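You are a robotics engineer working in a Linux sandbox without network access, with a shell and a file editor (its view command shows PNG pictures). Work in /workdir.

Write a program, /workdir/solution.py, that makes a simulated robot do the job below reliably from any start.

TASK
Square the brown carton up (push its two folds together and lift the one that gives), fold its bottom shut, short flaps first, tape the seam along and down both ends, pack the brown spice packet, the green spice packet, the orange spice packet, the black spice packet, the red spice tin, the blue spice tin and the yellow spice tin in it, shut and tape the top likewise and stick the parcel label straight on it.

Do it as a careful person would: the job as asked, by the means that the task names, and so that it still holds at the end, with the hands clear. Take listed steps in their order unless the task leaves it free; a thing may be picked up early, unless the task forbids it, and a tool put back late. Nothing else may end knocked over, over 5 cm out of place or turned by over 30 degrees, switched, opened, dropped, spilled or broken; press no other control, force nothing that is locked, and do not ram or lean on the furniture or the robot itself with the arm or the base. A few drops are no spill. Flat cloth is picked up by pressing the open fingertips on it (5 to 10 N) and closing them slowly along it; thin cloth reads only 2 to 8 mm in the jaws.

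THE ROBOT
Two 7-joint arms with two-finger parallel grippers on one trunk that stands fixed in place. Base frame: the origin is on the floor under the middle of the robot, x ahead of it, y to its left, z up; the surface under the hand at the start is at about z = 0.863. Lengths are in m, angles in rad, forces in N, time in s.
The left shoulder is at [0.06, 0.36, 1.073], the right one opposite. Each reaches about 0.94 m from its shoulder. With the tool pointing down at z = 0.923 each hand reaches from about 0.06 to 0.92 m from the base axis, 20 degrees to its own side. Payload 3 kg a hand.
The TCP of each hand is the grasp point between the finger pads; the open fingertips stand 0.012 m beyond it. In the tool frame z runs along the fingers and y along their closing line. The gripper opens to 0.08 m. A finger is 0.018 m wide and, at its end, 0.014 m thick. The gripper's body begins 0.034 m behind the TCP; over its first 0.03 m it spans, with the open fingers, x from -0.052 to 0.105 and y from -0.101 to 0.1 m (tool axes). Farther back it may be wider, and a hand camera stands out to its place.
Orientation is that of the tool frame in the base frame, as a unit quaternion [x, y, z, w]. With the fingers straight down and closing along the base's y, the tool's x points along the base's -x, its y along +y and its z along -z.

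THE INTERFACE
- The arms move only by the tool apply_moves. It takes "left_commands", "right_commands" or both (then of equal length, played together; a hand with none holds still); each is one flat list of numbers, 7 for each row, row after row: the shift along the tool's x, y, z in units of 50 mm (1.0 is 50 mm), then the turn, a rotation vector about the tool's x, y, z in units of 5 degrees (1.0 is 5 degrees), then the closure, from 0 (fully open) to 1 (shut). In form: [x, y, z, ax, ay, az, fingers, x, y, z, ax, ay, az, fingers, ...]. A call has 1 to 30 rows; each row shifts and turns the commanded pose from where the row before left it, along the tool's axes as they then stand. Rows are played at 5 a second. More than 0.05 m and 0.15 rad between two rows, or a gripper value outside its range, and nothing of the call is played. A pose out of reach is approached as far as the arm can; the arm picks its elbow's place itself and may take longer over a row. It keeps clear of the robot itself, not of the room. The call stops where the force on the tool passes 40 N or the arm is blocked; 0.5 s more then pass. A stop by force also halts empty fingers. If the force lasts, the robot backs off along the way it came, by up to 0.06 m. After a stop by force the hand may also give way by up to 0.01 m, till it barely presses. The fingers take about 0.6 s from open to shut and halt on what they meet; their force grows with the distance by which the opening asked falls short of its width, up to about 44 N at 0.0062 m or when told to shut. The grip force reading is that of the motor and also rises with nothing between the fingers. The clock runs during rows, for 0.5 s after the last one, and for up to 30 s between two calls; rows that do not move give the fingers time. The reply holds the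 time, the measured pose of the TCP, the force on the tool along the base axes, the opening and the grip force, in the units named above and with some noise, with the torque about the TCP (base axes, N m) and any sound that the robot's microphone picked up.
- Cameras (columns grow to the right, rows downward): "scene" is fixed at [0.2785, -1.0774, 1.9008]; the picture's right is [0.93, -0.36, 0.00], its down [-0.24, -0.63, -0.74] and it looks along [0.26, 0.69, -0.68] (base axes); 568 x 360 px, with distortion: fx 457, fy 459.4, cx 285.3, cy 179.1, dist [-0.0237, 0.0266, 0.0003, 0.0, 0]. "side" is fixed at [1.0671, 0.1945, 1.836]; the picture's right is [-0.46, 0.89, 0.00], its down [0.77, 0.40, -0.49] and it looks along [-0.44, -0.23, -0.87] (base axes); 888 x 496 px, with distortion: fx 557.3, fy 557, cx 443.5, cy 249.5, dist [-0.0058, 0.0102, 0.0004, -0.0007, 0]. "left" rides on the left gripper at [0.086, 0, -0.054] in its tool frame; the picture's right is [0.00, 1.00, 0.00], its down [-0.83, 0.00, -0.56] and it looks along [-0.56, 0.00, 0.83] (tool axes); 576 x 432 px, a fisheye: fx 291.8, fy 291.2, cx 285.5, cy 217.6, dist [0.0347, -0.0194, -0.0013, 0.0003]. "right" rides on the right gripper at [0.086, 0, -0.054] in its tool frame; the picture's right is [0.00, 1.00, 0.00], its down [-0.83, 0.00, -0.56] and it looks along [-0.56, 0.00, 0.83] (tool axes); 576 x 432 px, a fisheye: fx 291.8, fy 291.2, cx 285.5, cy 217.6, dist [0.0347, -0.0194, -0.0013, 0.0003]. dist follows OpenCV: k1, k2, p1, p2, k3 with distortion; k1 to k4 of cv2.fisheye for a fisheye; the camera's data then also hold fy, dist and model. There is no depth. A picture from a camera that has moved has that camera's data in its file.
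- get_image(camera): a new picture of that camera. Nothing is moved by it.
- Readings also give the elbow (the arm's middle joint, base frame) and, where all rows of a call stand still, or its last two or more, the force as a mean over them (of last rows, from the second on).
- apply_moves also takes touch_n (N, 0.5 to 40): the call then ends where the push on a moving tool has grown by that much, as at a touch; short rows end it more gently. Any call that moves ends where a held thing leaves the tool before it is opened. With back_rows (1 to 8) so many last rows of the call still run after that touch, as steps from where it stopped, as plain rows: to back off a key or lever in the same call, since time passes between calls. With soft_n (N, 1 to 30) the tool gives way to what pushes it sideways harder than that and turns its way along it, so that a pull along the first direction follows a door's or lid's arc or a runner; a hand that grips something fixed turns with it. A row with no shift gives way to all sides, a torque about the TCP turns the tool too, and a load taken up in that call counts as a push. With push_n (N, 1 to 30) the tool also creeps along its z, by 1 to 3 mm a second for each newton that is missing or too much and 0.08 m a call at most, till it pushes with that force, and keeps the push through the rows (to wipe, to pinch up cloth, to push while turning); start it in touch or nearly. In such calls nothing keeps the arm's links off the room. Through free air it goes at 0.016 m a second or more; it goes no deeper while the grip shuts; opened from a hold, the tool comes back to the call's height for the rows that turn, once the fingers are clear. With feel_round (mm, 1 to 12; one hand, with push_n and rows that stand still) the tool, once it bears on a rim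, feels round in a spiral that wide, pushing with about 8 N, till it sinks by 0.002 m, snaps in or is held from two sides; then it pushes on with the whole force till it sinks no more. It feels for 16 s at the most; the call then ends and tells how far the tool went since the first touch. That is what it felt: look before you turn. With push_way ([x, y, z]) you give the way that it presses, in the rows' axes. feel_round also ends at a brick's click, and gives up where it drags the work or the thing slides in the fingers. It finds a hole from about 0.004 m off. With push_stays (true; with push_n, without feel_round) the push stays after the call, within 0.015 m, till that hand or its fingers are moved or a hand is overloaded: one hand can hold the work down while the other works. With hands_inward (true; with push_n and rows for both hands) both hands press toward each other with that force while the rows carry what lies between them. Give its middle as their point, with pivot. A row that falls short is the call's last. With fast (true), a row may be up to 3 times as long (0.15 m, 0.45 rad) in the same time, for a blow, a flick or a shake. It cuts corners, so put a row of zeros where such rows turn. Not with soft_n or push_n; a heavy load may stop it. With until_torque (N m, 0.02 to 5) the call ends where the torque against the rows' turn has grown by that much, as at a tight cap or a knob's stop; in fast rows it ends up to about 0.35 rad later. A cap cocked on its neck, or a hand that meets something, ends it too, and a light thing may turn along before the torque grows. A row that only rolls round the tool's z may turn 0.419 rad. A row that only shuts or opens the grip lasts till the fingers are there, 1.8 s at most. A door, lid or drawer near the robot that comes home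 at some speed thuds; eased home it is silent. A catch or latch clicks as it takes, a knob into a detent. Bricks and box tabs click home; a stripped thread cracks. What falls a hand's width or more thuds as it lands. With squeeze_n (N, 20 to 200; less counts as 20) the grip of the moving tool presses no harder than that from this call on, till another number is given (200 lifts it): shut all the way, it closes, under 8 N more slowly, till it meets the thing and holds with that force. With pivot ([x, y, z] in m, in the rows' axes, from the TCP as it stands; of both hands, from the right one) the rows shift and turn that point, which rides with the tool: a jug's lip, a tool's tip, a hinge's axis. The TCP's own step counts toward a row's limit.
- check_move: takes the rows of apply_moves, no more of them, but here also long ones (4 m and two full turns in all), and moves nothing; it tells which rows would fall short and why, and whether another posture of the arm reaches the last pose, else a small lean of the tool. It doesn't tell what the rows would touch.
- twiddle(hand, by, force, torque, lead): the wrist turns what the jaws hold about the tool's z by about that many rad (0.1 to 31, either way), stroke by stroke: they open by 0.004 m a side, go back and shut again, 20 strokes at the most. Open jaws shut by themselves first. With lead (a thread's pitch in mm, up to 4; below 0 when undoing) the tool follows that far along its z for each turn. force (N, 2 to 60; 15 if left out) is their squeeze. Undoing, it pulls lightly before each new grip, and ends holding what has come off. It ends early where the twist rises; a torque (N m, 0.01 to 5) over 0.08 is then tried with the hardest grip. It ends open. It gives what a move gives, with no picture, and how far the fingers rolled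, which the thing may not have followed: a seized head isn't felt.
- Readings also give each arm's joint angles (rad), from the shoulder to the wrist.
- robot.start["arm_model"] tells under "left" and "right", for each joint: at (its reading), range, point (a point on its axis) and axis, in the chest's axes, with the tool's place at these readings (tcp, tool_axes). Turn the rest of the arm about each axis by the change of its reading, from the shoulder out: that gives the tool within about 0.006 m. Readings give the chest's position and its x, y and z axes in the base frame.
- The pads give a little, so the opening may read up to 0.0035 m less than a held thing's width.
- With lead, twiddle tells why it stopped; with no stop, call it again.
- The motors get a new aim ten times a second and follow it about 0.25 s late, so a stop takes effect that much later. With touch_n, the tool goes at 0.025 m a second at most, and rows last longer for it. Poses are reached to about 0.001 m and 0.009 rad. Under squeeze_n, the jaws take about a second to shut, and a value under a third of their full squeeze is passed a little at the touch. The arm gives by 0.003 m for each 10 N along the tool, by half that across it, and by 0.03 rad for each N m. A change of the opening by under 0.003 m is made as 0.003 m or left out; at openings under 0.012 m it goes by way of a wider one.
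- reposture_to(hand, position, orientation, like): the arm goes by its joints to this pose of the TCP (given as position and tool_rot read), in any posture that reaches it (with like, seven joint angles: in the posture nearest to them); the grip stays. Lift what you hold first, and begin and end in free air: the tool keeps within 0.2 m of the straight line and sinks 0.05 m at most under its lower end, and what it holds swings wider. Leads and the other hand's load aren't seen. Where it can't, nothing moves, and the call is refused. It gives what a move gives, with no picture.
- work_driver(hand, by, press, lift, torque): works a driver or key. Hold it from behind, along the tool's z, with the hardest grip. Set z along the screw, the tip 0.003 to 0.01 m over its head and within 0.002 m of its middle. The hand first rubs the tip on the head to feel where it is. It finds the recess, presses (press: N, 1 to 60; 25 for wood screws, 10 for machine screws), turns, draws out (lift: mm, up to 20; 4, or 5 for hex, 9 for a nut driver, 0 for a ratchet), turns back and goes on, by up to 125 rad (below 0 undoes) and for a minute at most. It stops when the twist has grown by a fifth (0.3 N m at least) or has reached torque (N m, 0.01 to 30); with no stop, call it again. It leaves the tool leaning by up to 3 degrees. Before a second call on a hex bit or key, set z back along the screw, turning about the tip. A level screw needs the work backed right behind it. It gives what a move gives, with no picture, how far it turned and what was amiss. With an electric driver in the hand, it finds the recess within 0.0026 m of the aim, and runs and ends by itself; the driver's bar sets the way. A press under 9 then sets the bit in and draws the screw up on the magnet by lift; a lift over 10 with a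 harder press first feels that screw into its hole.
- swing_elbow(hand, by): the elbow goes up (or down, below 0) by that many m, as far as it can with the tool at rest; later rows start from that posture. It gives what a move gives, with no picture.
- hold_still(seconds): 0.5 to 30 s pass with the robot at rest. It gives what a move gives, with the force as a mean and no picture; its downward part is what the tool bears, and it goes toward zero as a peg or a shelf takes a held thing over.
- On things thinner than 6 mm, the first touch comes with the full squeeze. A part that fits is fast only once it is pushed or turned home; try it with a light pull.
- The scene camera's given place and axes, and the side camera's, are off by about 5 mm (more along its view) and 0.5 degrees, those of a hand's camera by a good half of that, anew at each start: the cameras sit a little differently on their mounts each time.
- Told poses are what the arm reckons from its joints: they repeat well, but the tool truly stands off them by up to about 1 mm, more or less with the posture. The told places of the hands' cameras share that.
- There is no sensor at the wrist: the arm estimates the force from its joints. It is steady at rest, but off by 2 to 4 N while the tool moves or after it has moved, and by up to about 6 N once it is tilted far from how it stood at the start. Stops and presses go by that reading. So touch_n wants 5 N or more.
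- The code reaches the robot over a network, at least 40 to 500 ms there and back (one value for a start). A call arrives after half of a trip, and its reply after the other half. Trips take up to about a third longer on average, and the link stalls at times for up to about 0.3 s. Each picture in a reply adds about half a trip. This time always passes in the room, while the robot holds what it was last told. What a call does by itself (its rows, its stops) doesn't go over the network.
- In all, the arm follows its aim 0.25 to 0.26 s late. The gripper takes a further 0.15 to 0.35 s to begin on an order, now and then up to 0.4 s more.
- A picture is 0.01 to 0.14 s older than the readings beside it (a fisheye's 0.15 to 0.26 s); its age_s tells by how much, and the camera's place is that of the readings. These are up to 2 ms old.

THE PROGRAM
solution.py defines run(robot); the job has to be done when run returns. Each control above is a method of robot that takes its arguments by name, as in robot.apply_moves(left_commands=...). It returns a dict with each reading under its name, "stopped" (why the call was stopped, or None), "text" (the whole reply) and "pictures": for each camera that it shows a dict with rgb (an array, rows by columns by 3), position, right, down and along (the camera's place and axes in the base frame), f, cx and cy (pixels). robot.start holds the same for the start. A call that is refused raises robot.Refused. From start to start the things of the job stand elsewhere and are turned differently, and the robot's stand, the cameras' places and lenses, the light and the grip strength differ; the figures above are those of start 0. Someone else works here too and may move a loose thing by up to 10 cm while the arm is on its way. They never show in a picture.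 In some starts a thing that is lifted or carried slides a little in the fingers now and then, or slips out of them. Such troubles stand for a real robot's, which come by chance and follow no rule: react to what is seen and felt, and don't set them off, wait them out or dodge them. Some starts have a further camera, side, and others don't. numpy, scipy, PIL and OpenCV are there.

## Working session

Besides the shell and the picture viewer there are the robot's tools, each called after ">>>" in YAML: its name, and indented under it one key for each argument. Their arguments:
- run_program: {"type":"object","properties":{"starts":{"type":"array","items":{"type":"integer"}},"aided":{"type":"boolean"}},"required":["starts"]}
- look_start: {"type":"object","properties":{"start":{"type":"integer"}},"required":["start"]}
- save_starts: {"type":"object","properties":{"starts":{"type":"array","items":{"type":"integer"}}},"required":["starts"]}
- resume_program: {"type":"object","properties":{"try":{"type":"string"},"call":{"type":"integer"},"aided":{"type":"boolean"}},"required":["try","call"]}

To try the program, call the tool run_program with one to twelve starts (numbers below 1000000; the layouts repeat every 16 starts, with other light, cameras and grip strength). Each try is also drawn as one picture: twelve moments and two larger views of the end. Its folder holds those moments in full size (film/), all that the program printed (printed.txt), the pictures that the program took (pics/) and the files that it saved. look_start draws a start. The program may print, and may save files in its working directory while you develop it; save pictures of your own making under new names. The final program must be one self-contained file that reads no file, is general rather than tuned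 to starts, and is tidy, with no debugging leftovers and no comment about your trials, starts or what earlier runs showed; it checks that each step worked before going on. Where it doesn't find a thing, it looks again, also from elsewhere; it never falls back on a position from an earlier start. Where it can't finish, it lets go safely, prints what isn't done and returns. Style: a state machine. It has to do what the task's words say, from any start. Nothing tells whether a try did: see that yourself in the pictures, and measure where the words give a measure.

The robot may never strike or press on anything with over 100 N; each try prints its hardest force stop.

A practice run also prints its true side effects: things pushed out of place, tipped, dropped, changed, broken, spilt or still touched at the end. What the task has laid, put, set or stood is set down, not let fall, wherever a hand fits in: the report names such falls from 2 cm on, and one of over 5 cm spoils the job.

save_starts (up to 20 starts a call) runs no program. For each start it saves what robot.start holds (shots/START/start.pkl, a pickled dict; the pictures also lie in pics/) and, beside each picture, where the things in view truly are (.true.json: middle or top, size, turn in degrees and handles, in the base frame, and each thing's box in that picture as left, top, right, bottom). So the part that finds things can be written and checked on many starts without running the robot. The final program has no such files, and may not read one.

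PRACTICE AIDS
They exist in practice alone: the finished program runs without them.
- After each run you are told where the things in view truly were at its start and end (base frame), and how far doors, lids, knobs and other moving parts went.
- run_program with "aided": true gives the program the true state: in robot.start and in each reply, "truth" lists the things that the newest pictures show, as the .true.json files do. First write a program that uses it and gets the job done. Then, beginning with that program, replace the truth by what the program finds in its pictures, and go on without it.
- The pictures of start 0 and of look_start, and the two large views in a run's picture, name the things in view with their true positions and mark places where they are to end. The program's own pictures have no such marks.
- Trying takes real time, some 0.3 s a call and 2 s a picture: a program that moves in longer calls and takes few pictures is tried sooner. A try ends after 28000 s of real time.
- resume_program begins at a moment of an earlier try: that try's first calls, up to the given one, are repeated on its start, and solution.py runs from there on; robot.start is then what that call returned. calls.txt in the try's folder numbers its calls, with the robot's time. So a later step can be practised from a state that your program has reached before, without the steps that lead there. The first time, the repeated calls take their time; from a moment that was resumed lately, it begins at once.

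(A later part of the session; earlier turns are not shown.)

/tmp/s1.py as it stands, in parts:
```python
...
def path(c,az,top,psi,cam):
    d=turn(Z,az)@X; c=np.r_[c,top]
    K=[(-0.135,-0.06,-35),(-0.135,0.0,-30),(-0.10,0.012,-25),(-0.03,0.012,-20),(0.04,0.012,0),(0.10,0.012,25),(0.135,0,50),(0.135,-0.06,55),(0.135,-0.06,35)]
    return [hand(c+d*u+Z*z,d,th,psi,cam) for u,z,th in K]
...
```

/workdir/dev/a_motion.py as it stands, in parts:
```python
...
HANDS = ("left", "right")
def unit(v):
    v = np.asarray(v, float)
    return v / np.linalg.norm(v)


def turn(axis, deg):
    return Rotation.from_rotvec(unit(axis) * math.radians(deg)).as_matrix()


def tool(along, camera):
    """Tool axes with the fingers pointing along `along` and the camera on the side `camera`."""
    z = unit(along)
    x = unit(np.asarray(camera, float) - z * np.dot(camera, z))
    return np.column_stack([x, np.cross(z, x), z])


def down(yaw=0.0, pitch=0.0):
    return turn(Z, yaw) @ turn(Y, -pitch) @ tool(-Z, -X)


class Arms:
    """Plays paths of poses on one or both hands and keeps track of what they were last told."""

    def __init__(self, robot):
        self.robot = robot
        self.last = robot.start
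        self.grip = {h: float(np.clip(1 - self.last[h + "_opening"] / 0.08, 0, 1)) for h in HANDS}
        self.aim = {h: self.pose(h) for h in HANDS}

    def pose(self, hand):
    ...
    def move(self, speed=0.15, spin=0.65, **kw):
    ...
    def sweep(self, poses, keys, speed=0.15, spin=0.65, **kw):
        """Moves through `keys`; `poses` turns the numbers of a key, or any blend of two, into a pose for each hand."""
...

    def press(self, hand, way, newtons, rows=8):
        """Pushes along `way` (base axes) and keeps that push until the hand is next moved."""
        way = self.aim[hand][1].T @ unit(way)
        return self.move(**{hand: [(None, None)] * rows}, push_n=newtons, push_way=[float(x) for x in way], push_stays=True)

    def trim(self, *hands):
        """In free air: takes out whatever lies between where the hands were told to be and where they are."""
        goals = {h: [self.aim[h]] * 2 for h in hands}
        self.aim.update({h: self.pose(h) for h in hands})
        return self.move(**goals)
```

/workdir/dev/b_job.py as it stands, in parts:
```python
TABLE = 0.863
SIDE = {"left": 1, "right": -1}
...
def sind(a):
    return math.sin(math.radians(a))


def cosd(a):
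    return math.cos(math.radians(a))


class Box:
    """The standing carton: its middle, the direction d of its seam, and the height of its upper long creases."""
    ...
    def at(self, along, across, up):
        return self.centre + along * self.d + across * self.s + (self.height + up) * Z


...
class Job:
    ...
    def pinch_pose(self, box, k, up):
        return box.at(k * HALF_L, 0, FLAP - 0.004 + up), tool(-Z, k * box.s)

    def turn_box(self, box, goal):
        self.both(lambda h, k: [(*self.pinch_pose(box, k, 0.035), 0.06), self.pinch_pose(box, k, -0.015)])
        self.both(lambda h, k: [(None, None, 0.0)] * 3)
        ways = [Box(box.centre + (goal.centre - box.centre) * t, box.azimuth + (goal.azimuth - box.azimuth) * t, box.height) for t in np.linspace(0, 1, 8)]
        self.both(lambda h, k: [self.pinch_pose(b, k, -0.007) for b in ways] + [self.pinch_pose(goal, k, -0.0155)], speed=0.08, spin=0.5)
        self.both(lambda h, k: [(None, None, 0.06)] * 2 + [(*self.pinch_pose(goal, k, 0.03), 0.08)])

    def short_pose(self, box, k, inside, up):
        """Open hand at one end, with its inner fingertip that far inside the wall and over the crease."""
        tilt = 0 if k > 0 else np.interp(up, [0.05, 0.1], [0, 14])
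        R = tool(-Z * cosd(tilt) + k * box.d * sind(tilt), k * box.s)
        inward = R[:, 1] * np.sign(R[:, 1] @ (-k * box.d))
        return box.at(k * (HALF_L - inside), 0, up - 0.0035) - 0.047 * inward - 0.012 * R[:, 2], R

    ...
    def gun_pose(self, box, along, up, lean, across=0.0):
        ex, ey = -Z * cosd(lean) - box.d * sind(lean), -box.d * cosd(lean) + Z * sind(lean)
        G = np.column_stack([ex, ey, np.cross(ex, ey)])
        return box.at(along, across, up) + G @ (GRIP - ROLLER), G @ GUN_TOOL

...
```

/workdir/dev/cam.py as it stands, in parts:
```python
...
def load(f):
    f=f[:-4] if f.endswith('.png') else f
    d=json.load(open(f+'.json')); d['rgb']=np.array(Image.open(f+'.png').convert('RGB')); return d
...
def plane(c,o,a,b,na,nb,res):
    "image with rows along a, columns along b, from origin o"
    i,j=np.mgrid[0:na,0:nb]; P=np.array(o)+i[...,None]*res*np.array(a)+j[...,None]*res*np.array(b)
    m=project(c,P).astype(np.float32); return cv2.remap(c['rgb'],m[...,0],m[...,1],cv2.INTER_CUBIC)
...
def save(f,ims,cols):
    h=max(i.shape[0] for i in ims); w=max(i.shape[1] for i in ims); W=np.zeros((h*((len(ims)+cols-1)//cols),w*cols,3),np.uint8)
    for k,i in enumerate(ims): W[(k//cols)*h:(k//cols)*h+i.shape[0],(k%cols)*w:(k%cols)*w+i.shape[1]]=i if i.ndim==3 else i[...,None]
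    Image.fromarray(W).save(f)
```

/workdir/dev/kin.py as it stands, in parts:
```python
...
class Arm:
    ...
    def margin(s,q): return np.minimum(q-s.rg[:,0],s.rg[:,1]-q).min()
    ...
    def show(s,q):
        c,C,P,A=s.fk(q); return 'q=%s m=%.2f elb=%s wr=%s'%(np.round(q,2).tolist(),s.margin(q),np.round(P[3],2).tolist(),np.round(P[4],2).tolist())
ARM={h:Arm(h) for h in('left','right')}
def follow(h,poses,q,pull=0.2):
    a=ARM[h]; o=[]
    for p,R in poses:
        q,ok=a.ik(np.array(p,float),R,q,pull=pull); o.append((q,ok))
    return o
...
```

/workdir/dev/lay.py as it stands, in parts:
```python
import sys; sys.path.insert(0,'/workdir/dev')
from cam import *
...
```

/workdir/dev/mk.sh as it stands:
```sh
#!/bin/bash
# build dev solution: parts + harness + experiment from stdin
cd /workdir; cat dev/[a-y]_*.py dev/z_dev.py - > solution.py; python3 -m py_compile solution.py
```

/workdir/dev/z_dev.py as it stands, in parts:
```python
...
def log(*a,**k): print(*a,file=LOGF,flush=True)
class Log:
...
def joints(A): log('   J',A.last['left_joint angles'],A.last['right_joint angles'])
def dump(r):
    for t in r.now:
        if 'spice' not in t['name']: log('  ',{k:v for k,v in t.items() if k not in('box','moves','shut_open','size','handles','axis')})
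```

View /workdir/v/m.png

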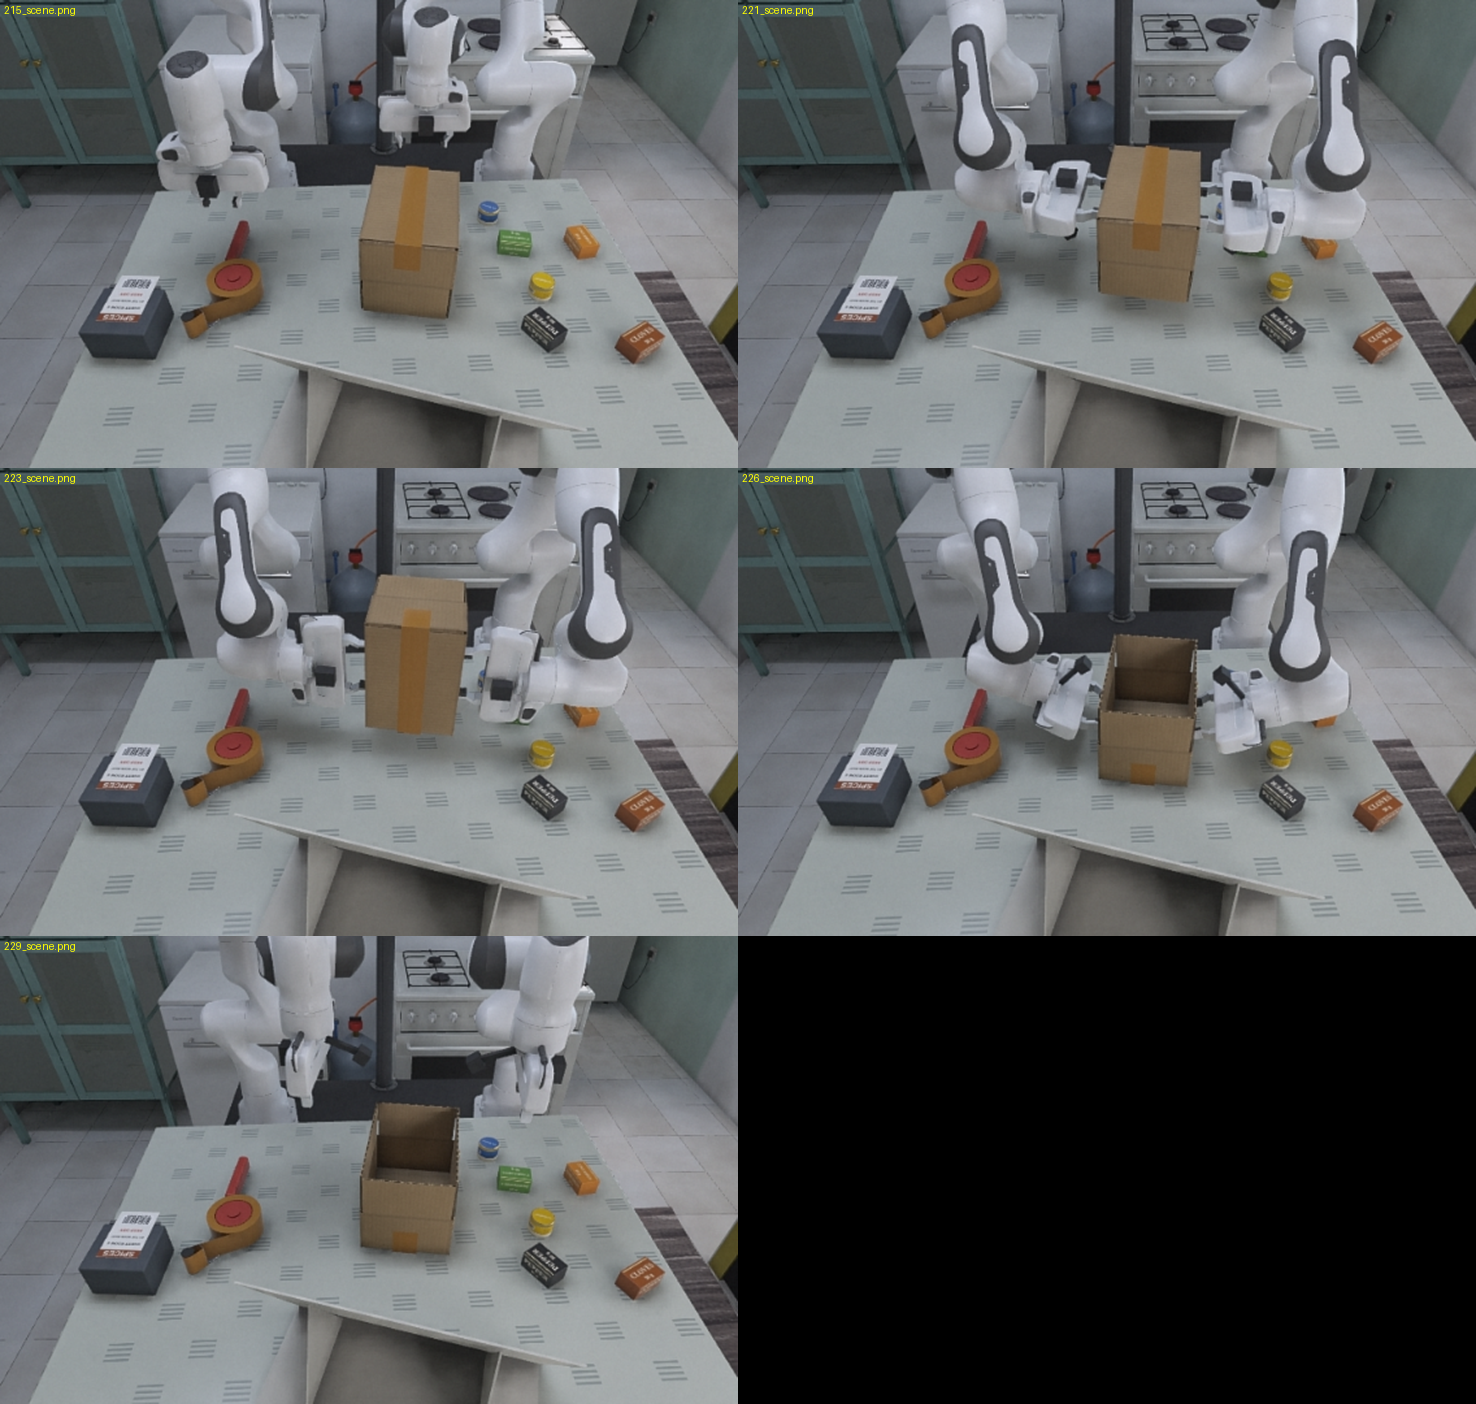

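```bash
cd /workdir
tail -2 runs/034_start12/calls.txt
dev/mk.sh <<'E'
def run(robot):
    r=Log(robot); j=Job(r); A=j.arms
    def look(eye,at):
        f=unit(np.array(at)-eye); 
        C=tool(f,-X)   # camera looks along tool z turned 34 deg to -x
        R=C@turn(Y,34)
        return np.array(eye)-R@[0.086,0,-0.054],R
    A.move(left=[([0.5,0.22,1.15],down())],right=[([0.5,-0.2,1.2],down())])
    A.move(right=[look(np.array([0.5,-0.08,1.27]),[0.5,0.22,1.27])])
    for yaw in (0,90,-90,-180):
        A.move(left=[(None,down(yaw/2)),(None,down(yaw))])
        r.get_image(camera='right'); joints(A)
E
```

```text
178 337.1 s apply_moves
179 337.2 s get_image
```

>>> resume_program:
  try: "runs/034_start12"
  call: 179
  aided: true

```text
start 12: the program ran to its end; ended at 358 s after 10 calls; force stops 0; side effects: none; picture: runs/035_start12/film.png
truly, at the start (base frame, m): brown carton middle [0.602, 0.064, 0.865], turned -101.0 degrees; spice packet middle [0.744, 0.444, 0.882], turned 120.0 degrees; brown carton inside top [0.558, 0.072, 0.951], turned -101.0 degrees; spice packet middle [0.47, 0.273, 0.882], turned -100.0 degrees; spice packet middle [0.468, 0.425, 0.882], turned 10.0 degrees; spice packet middle [0.712, 0.275, 0.882], turned -146.0 degrees; spice tin middle [0.392, 0.135, 0.882], turned -170.0 degrees; spice tin middle [0.362, 0.234, 0.882], turned -122.0 degrees; spice tin middle [0.604, 0.298, 0.882], turned -111.0 degrees; parcel label middle [0.671, -0.505, 0.938], turned -93.0 degrees; brown carton back top flap middle [0.663, -0.12, 0.875], turned to 0.0 degrees (shut 90.0, open 0.0); brown carton back wall middle [0.571, -0.103, 0.875], turned to 178.0 degrees (shut 90.0, open 0.0); brown carton right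 top flap middle [0.653, -0.154, 0.868], turned to -0.0 degrees (shut 90.0, open 0.0); brown carton front top flap middle [0.694, 0.047, 0.865], turned to 0.0 degrees (shut 90.0, open 0.0); brown carton back bottom flap middle [0.479, -0.086, 0.875], turned to 0.0 degrees (shut 90.0, open 0.0); brown carton left top flap middle [0.697, 0.082, 0.872], turned to 0.0 degrees (shut 90.0, open 0.0)
truly, at the end (base frame, m): brown carton middle [0.528, -0.054, 0.915], turned 172.0 degrees; spice packet middle [0.744, 0.444, 0.882], turned 120.0 degrees; spice packet middle [0.47, 0.273, 0.882], turned -100.0 degrees; spice packet middle [0.468, 0.425, 0.882], turned 10.0 degrees; spice packet middle [0.712, 0.275, 0.882], turned -146.0 degrees; spice tin middle [0.392, 0.135, 0.882], turned -170.0 degrees; spice tin middle [0.362, 0.234, 0.882], turned -122.0 degrees; spice tin middle [0.604, 0.298, 0.882], turned -111.0 degrees; parcel label middle [0.671, -0.505, 0.938], turned -93.0 degrees; brown carton back top flap middle [0.55, 0.117, 1.009], turned to 1.3 degrees (shut 90.0, open 0.0); brown carton right top flap middle [0.418, 0.05, 1.005], turned to -0.1 degrees (shut 90.0, open 0.0); brown carton back wall middle [0.551, 0.118, 0.915], turned to 90.8 degrees (shut 90.0, open 0.0); brown carton front top flap middle [0.528, -0.053, 1.009], turned to 1.5 degrees (shut 90.0, open 0.0); brown carton left top flap middle [0.66, 0.015, 1.005], turned to 0.1 degrees (shut 90.0, open 0.0); brown carton right wall middle [0.419, 0.05, 0.915], turned to 89.2 degrees (shut 90.0, open 0.0); brown carton back bottom flap middle [0.544, 0.076, 0.865], turned to 90.2 degrees (shut 90.0, open 0.0)
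truly, parts that move: brown carton back top flap turns from 90 (shut) to 0 (open) degrees: 0 at the start, 0 to 1.3 on the way, 1.3 at the end; brown carton back wall turns from 90 (shut) to 0 (open) degrees: 178 at the start, 90.8 to 178 on the way, 90.8 at the end; brown carton right top flap turns from 90 (shut) to 0 (open) degrees: -0 at the start, -0.1 to -0 on the way, -0.1 at the end; brown carton front top flap turns from 90 (shut) to 0 (open) degrees: 0 at the start, 0 to 1.5 on the way, 1.5 at the end; brown carton back bottom flap turns from 90 (shut) to 0 (open) degrees: 0 at the start, 0 to 90.3 on the way, 90.2 at the end; brown carton left top flap turns from 90 (shut) to 0 (open) degrees: 0 at the start, 0 to 0.1 on the way, 0.1 at the end; brown carton left wall turns from 90 (shut) to 0 (open) degrees: 89.2 at the start, 89.2 to 89.2 on the way, 89.2 at the end; brown carton left bottom flap turns from 90 (shut) to 0 (open) degrees: 90 at the start, 89.9 to 90 on the way, 89.9 at the end
```

```bash
cd /workdir; cat > /tmp/w.py <<'E'
import sys,glob; sys.path.insert(0,'/workdir/dev')
from cam import *
ims=[]
for f in sorted(glob.glob('runs/035_start12/pics/*right.png')):
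    c=load(f); res=0.0007
    im=plane(c,[0.5-0.15,0.22,1.15+0.26],[0,0,-1],[1,0,0],int(0.3/res),int(0.3/res),res).copy(); o=im.copy()
    for v in np.arange(-0.14,0.15,0.02):
        r=int((v+0.15)/res); cv2.line(o,(r,0),(r,999),(0,255,255),1); cv2.putText(im,'%d'%round(v*1000),(r-10,10),0,0.3,(255,0,0)); cv2.putText(o,'%d'%round(v*1000),(r-10,10),0,0.3,(255,0,0))
    for v in np.arange(-0.02,0.26,0.02):
        r=int((0.26-v)/res); cv2.line(o,(0,r),(999,r),(0,255,255),1); cv2.putText(im,'%d'%round(v*1000),(0,r),0,0.3,(255,0,0)); cv2.putText(o,'%d'%round(v*1000),(0,r),0,0.3,(255,0,0))
    ims.append(cv2.resize(cv2.addWeighted(im,0.8,o,0.2,0),None,fx=1.6,fy=1.6))
save('v/m.png',ims,2)
E
python3 /tmp/w.py; grep J runs/035_start12/log.txt
```

```text
   J [0.204, -0.311, 0.093, 2.201, 0.03, 1.246, 0.279] [0.199, 0.267, 0.103, 1.658, 1.443, 1.838, -0.358]
   J [-0.002, -0.321, 0.276, 2.201, 0.091, 1.25, 1.801] [0.197, 0.267, 0.103, 1.658, 1.443, 1.838, -0.36]
   J [0.384, -0.311, -0.066, 2.203, -0.026, 1.244, -1.25] [0.197, 0.267, 0.103, 1.658, 1.443, 1.838, -0.36]
   J [0.578, -0.321, -0.239, 2.201, -0.082, 1.248, -2.77] [0.197, 0.267, 0.103, 1.658, 1.443, 1.838, -0.36]
```

View /workdir/v/m.png

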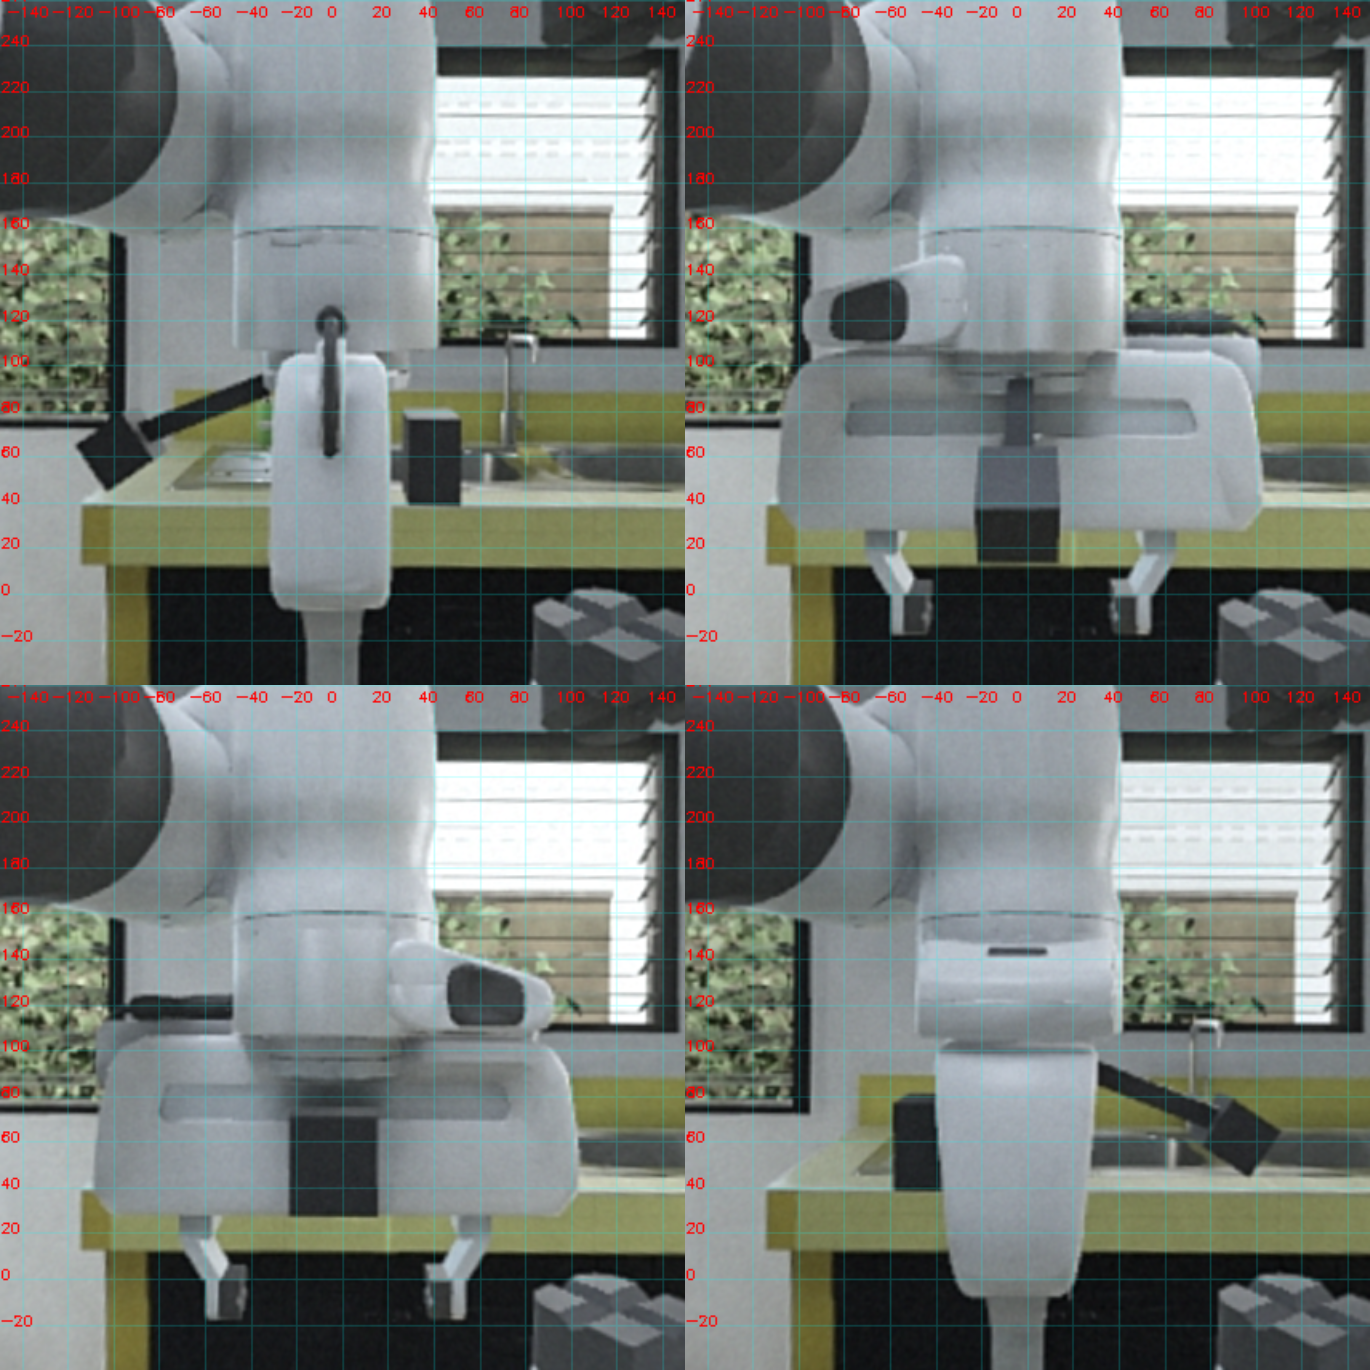

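```bash
cd /workdir
python3 - <<'E'
import json,glob,numpy as np
for s in range(16):
    T={}
    for f in glob.glob(f'shots/{s}/pics/*.true.json'):
        for t in json.load(open(f))['things']:
            T[(t['name'],tuple(t.get('centre',[])))]=t
    o=[];c=''
    for (n,p),t in sorted(T.items(),key=lambda x:(x[0][0],x[0][1])):
        if n=='brown carton':
            e=np.array([np.cos(np.radians(t['yaw'])),np.sin(np.radians(t['yaw']))]); m=np.array(p[:2])+0.085*e
            c='C(%.2f,%.2f)%4d'%(m[0],m[1],t['yaw'])
        if n=='spice packet': o.append('P%.2f,%.2f/%d'%(p[0],p[1],(t['yaw']+90)%180-90))
        if n=='spice tin': o.append('T%.2f,%.2f'%p[:2])
        if n=='parcel label': o.insert(0,'L%.2f,%.2f/%d'%(p[0],p[1],t['yaw']))
        if 'gun' in n: o.append('G%s %s'%(p,t['yaw']))
    print(s,c,' '.join(o))
E
```

```text
0 C(0.63,-0.12) -95 L0.66,-0.55/-79 P0.61,0.19/44 P0.62,0.36/15 P0.71,0.17/21 P0.78,0.32/28 T0.41,0.14 T0.44,0.25 T0.50,0.38
1 C(0.67,-0.19) -58 L0.77,-0.65/-81 P0.42,0.05/24 P0.66,0.18/9 P0.78,0.15/82 P0.87,0.29/14 T0.47,0.27 T0.61,0.09 T0.62,0.31
2 C(0.69,-0.10) -90 L0.75,-0.59/-89 P0.63,0.36/26 P0.73,0.16/-81 P0.82,0.23/-5 P0.91,0.15/-33 T0.44,0.21 T0.59,0.22 T0.67,0.28
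3 C(0.48,-0.09)-160 L0.70,-0.51/-82 P0.48,0.28/-62 P0.53,0.16/-87 P0.72,0.09/36 P0.76,0.35/-37 T0.50,0.45 T0.62,0.27 T0.65,0.35
4 C(0.63,-0.10) -91 L0.68,-0.55/-93 P0.53,0.30/-14 P0.58,0.19/-63 P0.74,0.24/-49 P0.83,0.34/-12 T0.40,0.05 T0.43,0.32 T0.50,0.20
5 C(0.45,-0.00) 174 L0.69,-0.54/-96 P0.54,0.23/20 P0.58,0.37/-21 P0.77,0.39/-89 P0.80,0.20/-88 T0.44,0.21 T0.46,0.32 T0.65,0.26
6  L0.70,-0.57/-86 P0.57,0.28/-77 P0.71,0.22/-28 P0.71,0.31/-5 P0.86,0.29/71 T0.46,0.25 T0.52,0.15 T0.70,0.40
7 C(0.66,-0.04) -88 L0.79,-0.48/-97 P0.66,0.41/29 P0.71,0.30/89 P0.77,0.42/-2 P0.89,0.27/27 T0.48,0.20 T0.57,0.30 T0.63,0.22
8 C(0.67,-0.09) -53 L0.69,-0.57/-87 G(0.667, -0.405, 0.892) 6.0 P0.69,0.23/6 P0.69,0.41/30 P0.73,0.32/-85 P0.79,0.15/-61 T0.51,0.19 T0.55,0.35 T0.60,0.26
9 C(0.44,0.00)-170 L0.68,-0.55/-94 P0.50,0.28/72 P0.70,0.20/-34 P0.70,0.36/-34 P0.73,0.09/-18 T0.37,0.26 T0.43,0.39 T0.60,0.31
10 C(0.60,-0.10) -83 L0.76,-0.56/-87 P0.39,0.29/67 P0.59,0.16/14 P0.73,0.35/74 P0.81,0.13/39 T0.53,0.28 T0.62,0.28 T0.68,0.20
11  L0.68,-0.49/-106 G(0.585, -0.358, 0.892) 5.0 P0.49,0.44/-3 P0.60,0.34/-29 P0.76,0.31/-59 P0.88,0.29/9 T0.49,0.34 T0.56,0.25 T0.67,0.22
12 C(0.59,-0.02)-101 L0.67,-0.51/-93 P0.47,0.42/10 P0.47,0.27/80 P0.71,0.28/34 P0.74,0.44/-60 T0.36,0.23 T0.39,0.14 T0.60,0.30
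13 C(0.65,-0.10) -94 L0.69,-0.55/-88 G(0.605, -0.378, 0.892) 12.0 P0.39,0.20/-85 P0.55,0.32/-22 P0.70,0.41/70 P0.88,0.27/15 T0.51,0.21 T0.60,0.21 T0.71,0.31
14 C(0.65,-0.14) -80 L0.68,-0.61/-89 P0.41,0.11/-43 P0.70,0.32/67 P0.77,0.14/-13 P0.83,0.21/14 T0.56,0.30 T0.58,0.18 T0.68,0.22
15  L0.72,-0.56/-87 G(0.646, -0.37, 0.892) 5.0 P0.69,0.40/30 P0.81,0.26/12 P0.86,0.39/54 P0.92,0.27/-74 T0.53,0.41 T0.53,0.14 T0.59,0.28
```

```bash
cd /workdir; cat > /tmp/ik3.py <<'E'
import sys; sys.path.insert(0,'/workdir/dev')
from kin import *
exec(open('/workdir/dev/a_motion.py').read()); exec(open('/workdir/dev/b_job.py').read())
for cy,az in ((0.03,170),(0.0,170),(0.0,180)):
  box=Box((0.53,cy),az,0.103)
  for lane in (1,-1):
    for tilt,e in ((35,0.054),(0,0.01),(-8,-0.022)):
        R=tool(-Z*cosd(tilt)+box.d*sind(tilt),-lane*box.s)
        yaw=az-180+90*lane
        pre=[([0.53,0.2,1.15],down(yaw*t)) for t in np.linspace(0,1,6)]+[(box.at(e,lane*0.027,u),R) for u in (0.16,0.05,-0.05)]
        o=follow('left',pre,ARM['left'].at)
        print(cy,az,lane,tilt,''.join('.' if ok else 'X' for _,ok in o),ARM['left'].show(o[-3][0])[:60],ARM['left'].show(o[-1][0]))
E
python3 /tmp/ik3.py
```

```text
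0.03 170 1 35 ......... q=[0.09, 0.27, 0.49, 1.58, 0.12, 1.88, 2.01] m=0.07 elb=[0.2 q=[0.42, 0.43, 0.12, 1.86, 0.16, 1.43, 1.87] m=0.20 elb=[0.25, 0.27, 1.33] wr=[0.54, 0.08, 1.13]
0.03 170 1 0 ......... q=[-0.1, -0.02, 0.67, 1.94, 0.01, 1.21, 1.96] m=0.11 elb=[0. q=[0.27, 0.25, 0.31, 2.2, -0.11, 0.71, 2.05] m=0.03 elb=[0.2, 0.3, 1.36] wr=[0.46, 0.11, 1.12]
0.03 170 1 -8 ......... q=[-0.1, 0.0, 0.67, 1.96, -0.06, 1.05, 1.99] m=0.08 elb=[0.1 q=[0.44, 0.27, 0.12, 2.19, -0.16, 0.56, 2.08] m=0.00 elb=[0.2, 0.28, 1.36] wr=[0.46, 0.11, 1.11]
0.03 170 -1 35 ......... q=[0.35, 0.33, 0.29, 1.49, 0.19, 1.89, -1.08] m=1.24 elb=[0. q=[0.37, 0.5, 0.27, 1.77, 0.14, 1.43, -1.15] m=1.22 elb=[0.26, 0.26, 1.31] wr=[0.53, 0.04, 1.13]
0.03 170 -1 0 ......... q=[0.34, 0.06, 0.33, 1.86, -0.02, 1.23, -1.07] m=1.18 elb=[0 q=[0.36, 0.31, 0.31, 2.11, -0.13, 0.74, -0.99] m=0.93 elb=[0.21, 0.28, 1.35] wr=[0.45, 0.07, 1.12]
0.03 170 -1 -8 ......... q=[0.33, 0.08, 0.33, 1.87, -0.1, 1.08, -1.04] m=1.17 elb=[0. q=[0.36, 0.34, 0.29, 2.1, -0.27, 0.61, -0.9] m=0.94 elb=[0.22, 0.27, 1.34] wr=[0.46, 0.07, 1.11]
0.0 170 1 35 ......... q=[0.17, 0.33, 0.46, 1.51, 0.13, 1.89, 2.06] m=0.02 elb=[0.2 q=[0.53, 0.48, 0.04, 1.79, 0.21, 1.45, 1.89] m=0.19 elb=[0.25, 0.25, 1.32] wr=[0.54, 0.05, 1.13]
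0.0 170 1 0 ......... q=[-0.04, 0.05, 0.67, 1.88, -0.03, 1.22, 2.04] m=0.04 elb=[0 q=[0.44, 0.28, 0.18, 2.14, -0.08, 0.73, 2.07] m=0.01 elb=[0.2, 0.28, 1.35] wr=[0.46, 0.08, 1.12]
0.0 170 1 -8 .......X. q=[-0.02, 0.07, 0.65, 1.89, -0.11, 1.07, 2.07] m=0.01 elb=[0 q=[0.68, 0.31, -0.08, 2.13, -0.06, 0.58, 2.06] m=0.02 elb=[0.2, 0.25, 1.35] wr=[0.46, 0.08, 1.11]
0.0 170 -1 35 ......... q=[0.38, 0.39, 0.32, 1.4, 0.19, 1.9, -1.02] m=1.22 elb=[0.23 q=[0.4, 0.56, 0.29, 1.69, 0.14, 1.45, -1.11] m=1.17 elb=[0.27, 0.25, 1.3] wr=[0.53, 0.01, 1.13]
0.0 170 -1 0 ......... q=[0.36, 0.12, 0.36, 1.78, -0.04, 1.25, -1.01] m=1.26 elb=[0 q=[0.39, 0.36, 0.32, 2.04, -0.16, 0.77, -0.94] m=1.00 elb=[0.22, 0.27, 1.34] wr=[0.45, 0.04, 1.12]
0.0 170 -1 -8 ......... q=[0.36, 0.14, 0.36, 1.79, -0.13, 1.1, -0.98] m=1.24 elb=[0. q=[0.39, 0.39, 0.3, 2.02, -0.3, 0.65, -0.85] m=1.02 elb=[0.23, 0.26, 1.34] wr=[0.46, 0.04, 1.11]
0.0 180 1 35 ......X.. q=[0.49, 0.26, 0.07, 1.57, 0.3, 1.83, 2.08] m=0.00 elb=[0.2, q=[0.83, 0.47, -0.3, 1.83, 0.43, 1.44, 1.91] m=0.17 elb=[0.22, 0.22, 1.32] wr=[0.53, 0.06, 1.13]
0.0 180 1 0 ......XXX q=[0.0, 0.03, 0.63, 1.89, -0.02, 1.22, 2.08] m=0.00 elb=[0.1 q=[1.02, 0.29, -0.4, 2.15, 0.17, 0.73, 2.08] m=0.00 elb=[0.17, 0.24, 1.35] wr=[0.44, 0.07, 1.12]
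0.0 180 1 -8 ......XX. q=[0.12, 0.05, 0.5, 1.9, -0.12, 1.08, 2.08] m=0.00 elb=[0.14 q=[1.28, 0.38, -0.68, 2.13, 0.26, 0.61, 2.01] m=0.07 elb=[0.16, 0.21, 1.34] wr=[0.44, 0.06, 1.11]
0.0 180 -1 35 ......... q=[0.36, 0.38, 0.32, 1.43, 0.27, 1.83, -0.88] m=1.29 elb=[0. q=[0.39, 0.55, 0.29, 1.71, 0.22, 1.39, -0.99] m=1.18 elb=[0.27, 0.25, 1.3] wr=[0.53, 0.02, 1.13]
0.0 180 -1 0 ......... q=[0.35, 0.14, 0.37, 1.76, -0.05, 1.25, -0.84] m=1.28 elb=[0 q=[0.38, 0.37, 0.34, 2.02, -0.17, 0.78, -0.76] m=1.02 elb=[0.22, 0.27, 1.34] wr=[0.46, 0.04, 1.12]
0.0 180 -1 -8 ......... q=[0.34, 0.15, 0.37, 1.77, -0.16, 1.13, -0.8] m=1.27 elb=[0. q=[0.38, 0.4, 0.32, 2.0, -0.33, 0.67, -0.66] m=1.04 elb=[0.23, 0.26, 1.33] wr=[0.47, 0.04, 1.11]
```

```bash
cd /workdir; cat > /tmp/ik4.py <<'E'
import sys; sys.path.insert(0,'/workdir/dev')
from kin import *
exec(open('/workdir/dev/a_motion.py').read()); exec(open('/workdir/dev/b_job.py').read())
J=Job.__new__(Job)
def lin(keys,n=3): 
    return [np.array(a)+(np.array(b)-np.array(a))*t for a,b in zip(keys,keys[1:]) for t in np.linspace(0,1,n+1)[1:]]
for cx,cy,az in [(x,y,a) for a in (155,162,170) for x,y in ((0.53,0.03),(0.55,0.03),(0.53,0.0),(0.55,0.0),(0.53,0.06))]:
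  s='%.2f %.2f %d'%(cx,cy,az)
  for H in (0.187,0.103):
    box=Box((cx,cy),az,H)
    keys=[(-0.2,0.15,45),(-0.16,0.06,-5),(-0.15,-0.065,-5),(-0.128,0.018,-5),(-0.113,0.01,22),(-0.045,0.01,56),(0.143,0.01,56),(0.14,-0.065,56),(0.16,0.06,56)]
    pre=[([0.52,-0.3,1.2],down()),([0.55,-0.2,1.25],J.gun_pose(box,0,0,90)[1])]+[J.gun_pose(box,*k) for k in lin(keys)]
    o=follow('right',pre,ARM['right'].at); Q=np.array([q for q,_ in o])[2:]
    s+=' | %s J4 %.2f-%.2f J5 %.2f m %.2f'%('ok' if all(k for _,k in o) else 'XX',Q[:,3].min(),Q[:,3].max(),Q[:,4].max(),min(ARM['right'].margin(q) for q in Q))
    o=follow('right',[J.short_pose(box,-1,-0.03,u) for u in (0.1,0.05)],ARM['right'].at*1.0+np.array([0,0,0,0,0,0,-1.5]))
    s+=' far %s %.2f'%('ok' if all(k for _,k in o) else 'XX',min(q[3] for q,_ in o))
  R=tool(-Z,-box.s); pre=[([0.53,0.2,1.15],down((az-90)*t)) for t in np.linspace(0,1,6)]+[(box.at(0,0.027,u),R) for u in (0.16,0.05,-0.05)]
  o=follow('left',pre,ARM['left'].at); s+=' | J7 %.2f'%max(q[6] for q,_ in o)
  print(s)
E
python3 /tmp/ik4.py
```

```text
0.53 0.03 155 | XX J4 1.73-2.56 J5 2.86 m 0.00 far ok 1.17 | XX J4 1.84-2.63 J5 2.86 m 0.00 far ok 1.36 | J7 1.80
0.55 0.03 155 | XX J4 1.66-2.54 J5 2.86 m 0.00 far ok 1.02 | XX J4 1.76-2.59 J5 2.86 m 0.00 far ok 1.23 | J7 1.78
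0.53 0.00 155 | XX J4 1.77-2.65 J5 2.86 m 0.00 far ok 1.26 | XX J4 1.87-2.71 J5 2.86 m 0.00 far ok 1.43 | J7 1.83
0.55 0.00 155 | XX J4 1.69-2.63 J5 2.86 m 0.00 far ok 1.12 | XX J4 1.80-2.68 J5 2.86 m 0.00 far ok 1.32 | J7 1.81
0.53 0.06 155 | XX J4 1.69-2.47 J5 2.86 m 0.00 far ok 1.06 | XX J4 1.80-2.54 J5 2.86 m 0.00 far ok 1.27 | J7 1.75
0.53 0.03 162 | XX J4 1.62-2.66 J5 2.86 m 0.00 far ok 1.02 | XX J4 1.73-2.72 J5 2.86 m 0.00 far ok 1.23 | J7 1.91
0.55 0.03 162 | XX J4 1.54-2.63 J5 2.86 m 0.00 far ok 0.81 | XX J4 1.64-2.69 J5 2.86 m 0.00 far ok 1.09 | J7 1.88
0.53 0.00 162 | XX J4 1.66-2.75 J5 2.86 m 0.00 far ok 1.13 | XX J4 1.76-2.80 J5 2.86 m 0.00 far ok 1.32 | J7 1.94
0.55 0.00 162 | ok J4 1.57-2.72 J5 2.83 m 0.03 far ok 0.97 | XX J4 1.68-2.77 J5 2.86 m 0.00 far ok 1.19 | J7 1.92
0.53 0.06 162 | XX J4 1.58-2.59 J5 2.86 m 0.00 far ok 0.87 | XX J4 1.68-2.63 J5 2.86 m 0.00 far ok 1.13 | J7 1.87
0.53 0.03 170 | ok J4 1.47-2.78 J5 2.68 m 0.19 far ok 0.80 | ok J4 1.58-2.83 J5 2.74 m 0.13 far ok 1.09 | J7 2.04
0.55 0.03 170 | ok J4 1.37-2.75 J5 2.62 m 0.25 far XX 0.37 | ok J4 1.49-2.80 J5 2.68 m 0.19 far ok 0.90 | J7 2.01
0.53 0.00 170 | ok J4 1.51-2.85 J5 2.61 m 0.18 far ok 0.97 | ok J4 1.62-2.91 J5 2.67 m 0.13 far ok 1.20 | J7 2.07
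0.55 0.00 170 | ok J4 1.42-2.83 J5 2.55 m 0.21 far ok 0.72 | ok J4 1.53-2.87 J5 2.61 m 0.16 far ok 1.05 | J7 2.06
0.53 0.06 170 | ok J4 1.42-2.69 J5 2.73 m 0.14 far XX 0.53 | ok J4 1.54-2.74 J5 2.79 m 0.08 far ok 0.94 | J7 2.01
```

```bash
cd /workdir
python3 - <<'E'
s=open('dev/a_motion.py').read()
s=s.replace('''class Arms:
''','''SHOULDER = {"left": np.array([0.06, 0.36, 1.073]), "right": np.array([0.06, -0.36, 1.073])}


def wrap(deg, middle=0.0, period=360.0):
    return (deg - middle + period / 2) % period - period / 2 + middle


def heading(v):
    return math.degrees(math.atan2(v[1], v[0]))


def easy_yaw(hand, p):
    """The yaw at which the last joint stands in the middle of its range."""
    return heading(p - SHOULDER[hand]) + (-45 if hand == "left" else 45)


def split(hand, p, R):
    """A pose as seven numbers that can be blended without passing the wrist's limit: place, tilt and yaw."""
    axis = np.cross(-Z, R[:, 2])
    tilt = axis / max(np.linalg.norm(axis), 1e-9) * math.acos(np.clip(-R[2, 2], -1, 1))
    camera = Rotation.from_rotvec(-tilt).apply(R[:, 0])
    return np.array([*p, *tilt, wrap(heading(-camera), easy_yaw(hand, p))])


def join(v):
    return v[:3], Rotation.from_rotvec(v[3:6]).as_matrix() @ down(v[6])


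class Arms:
''')
s=s.replace('''    def press(self''','''    def travel(self, speed=0.22, spin=0.72, **kw):
        """Like move, but turns each hand the way round that its wrist allows."""
        paths = {h: kw.pop(h) for h in HANDS if h in kw}
        keys = []
        for h, path in paths.items():
            keys.append([[*split(h, *self.aim[h]), 0.08 * (1 - self.grip[h])]])
            p, R = self.aim[h]
            for step in path:
                p, R = (p if step[0] is None else np.asarray(step[0], float)), (R if step[1] is None else step[1])
                keys[-1].append([*split(h, p, R), step[2] if len(step) > 2 else keys[-1][-1][7]])

        def poses(*v):
            return {h: (*join(np.array(v[8 * i:8 * i + 7])), v[8 * i + 7]) for i, h in enumerate(paths)}
        return self.sweep(poses, np.hstack(keys), speed, spin, **kw)

    def press(self''')
open('dev/a_motion.py','w').write(s)
s=open('dev/b_job.py').read()
s+='''
    def slot_pose(self, box, lane, tilt, width, level=0.0):
        """Hand in the carton, as far toward one end as its body allows, with the item it holds just above the floor."""
        R = tool(-Z * cosd(tilt) + box.d * sind(tilt), -lane * box.s)
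        t = abs(tilt)
        along = math.copysign(0.116 - 0.1 * cosd(t) + 0.034 * sind(t), tilt)
        z = 0.0075 + level + 0.039 * cosd(t) + width / 2 * sind(t)
        return box.at(along, lane * 0.027, z - box.height), R

    def pack(self, box, item, lane, tilt, level=0.0):
        A = self.arms
        p, yaw, width = item
        goal, Q = self.slot_pose(box, lane, tilt, width, level)
        if level:
            goal = goal - box.d * ((goal - box.centre) @ box.d)
        want = split("left", goal, Q)[6]
        mid = easy_yaw("left", p)
        options = [np.clip(want, mid - 140, mid + 140)] if yaw is None else [y for y in (yaw - 360, yaw - 180, yaw, yaw + 180) if abs(y - mid) < 150]
        R = down(min(options, key=lambda y: abs(y - want)))
        p = np.array([*p[:2], TABLE + 0.038]) + (0 if yaw is None else 0.014) * R[:, 0]
        A.travel(left=[([*p[:2], 1.13], R, width + 0.022), (p + 0.04 * Z, R)])
        A.trim("left")
        A.move(left=[(p, R)], speed=0.06)
        A.move(left=[(None, None, 0.0)] * 4, squeeze_n=20)
        A.travel(left=[([*p[:2], 1.12], R), ([*goal[:2], 1.13], Q)])
        A.trim("left")
        self.robot.get_image(camera="left")
        A.move(left=[(goal + 0.03 * Z, Q)], speed=0.1)
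        A.move(left=[(goal, Q)], speed=0.025, touch_n=6)
        joints(A)
        here = A.aim["left"][0]
        A.move(left=[(None, None, width + 0.014)] * 3 + [(here - 0.03 * Q[:, 2] * cosd(tilt), Q)], speed=0.05)
        A.move(left=[([*goal[:2], 1.12], Q)])
'''
open('dev/b_job.py','w').write(s)
E
dev/mk.sh <<'E'
def run(robot):
    r=Log(robot); j=Job(r); A=j.arms
    box=Box((0.5392,0.0322),171.7,0.103)
    new=Box((0.53,0.03),150,0.103)
    A.travel(**{h:[j.pinch_pose(box,k,0.1)] for h,k in SIDE.items()})
    j.turn_box(box,new); box=new
    A.travel(right=[([0.5,-0.35,1.2],down(0))],left=[([0.5,0.1,1.2],down(0))])
    dump(r)
    P=[((0.47,0.273),-100),((0.468,0.425),10),((0.712,0.275),-146),((0.744,0.444),120)]
    T=[(0.392,0.135),(0.362,0.234),(0.604,0.298)]
    def rep():
        A.travel(left=[(box.at(0.03,0.0,0.16),down(-30))]); r.get_image(camera='left')
        for t in r.now:
            if 'spice' in t['name']:
                v=np.array(t['centre'])-box.centre
                if abs(v@box.s)<0.09 and abs(v@box.d)<0.12: log('     ',t['name'],'e%.3f n%.3f z%.3f'%(v@box.d,v@box.s,v[2]),t['yaw'],t['tilt'])
    for k,tilt in enumerate((37,12,-5)):
        j.pack(box,(np.array([*T[k],0.9]),None,0.048),-1,tilt); rep()
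    for k,tilt in enumerate((37,12,-5)):
        j.pack(box,(np.array([*P[k][0],0.9]),P[k][1],0.044),1,tilt); rep()
    j.pack(box,(np.array([*P[3][0],0.9]),P[3][1],0.044),1,0,0.038); rep()
E
```

```text
(no output)
```

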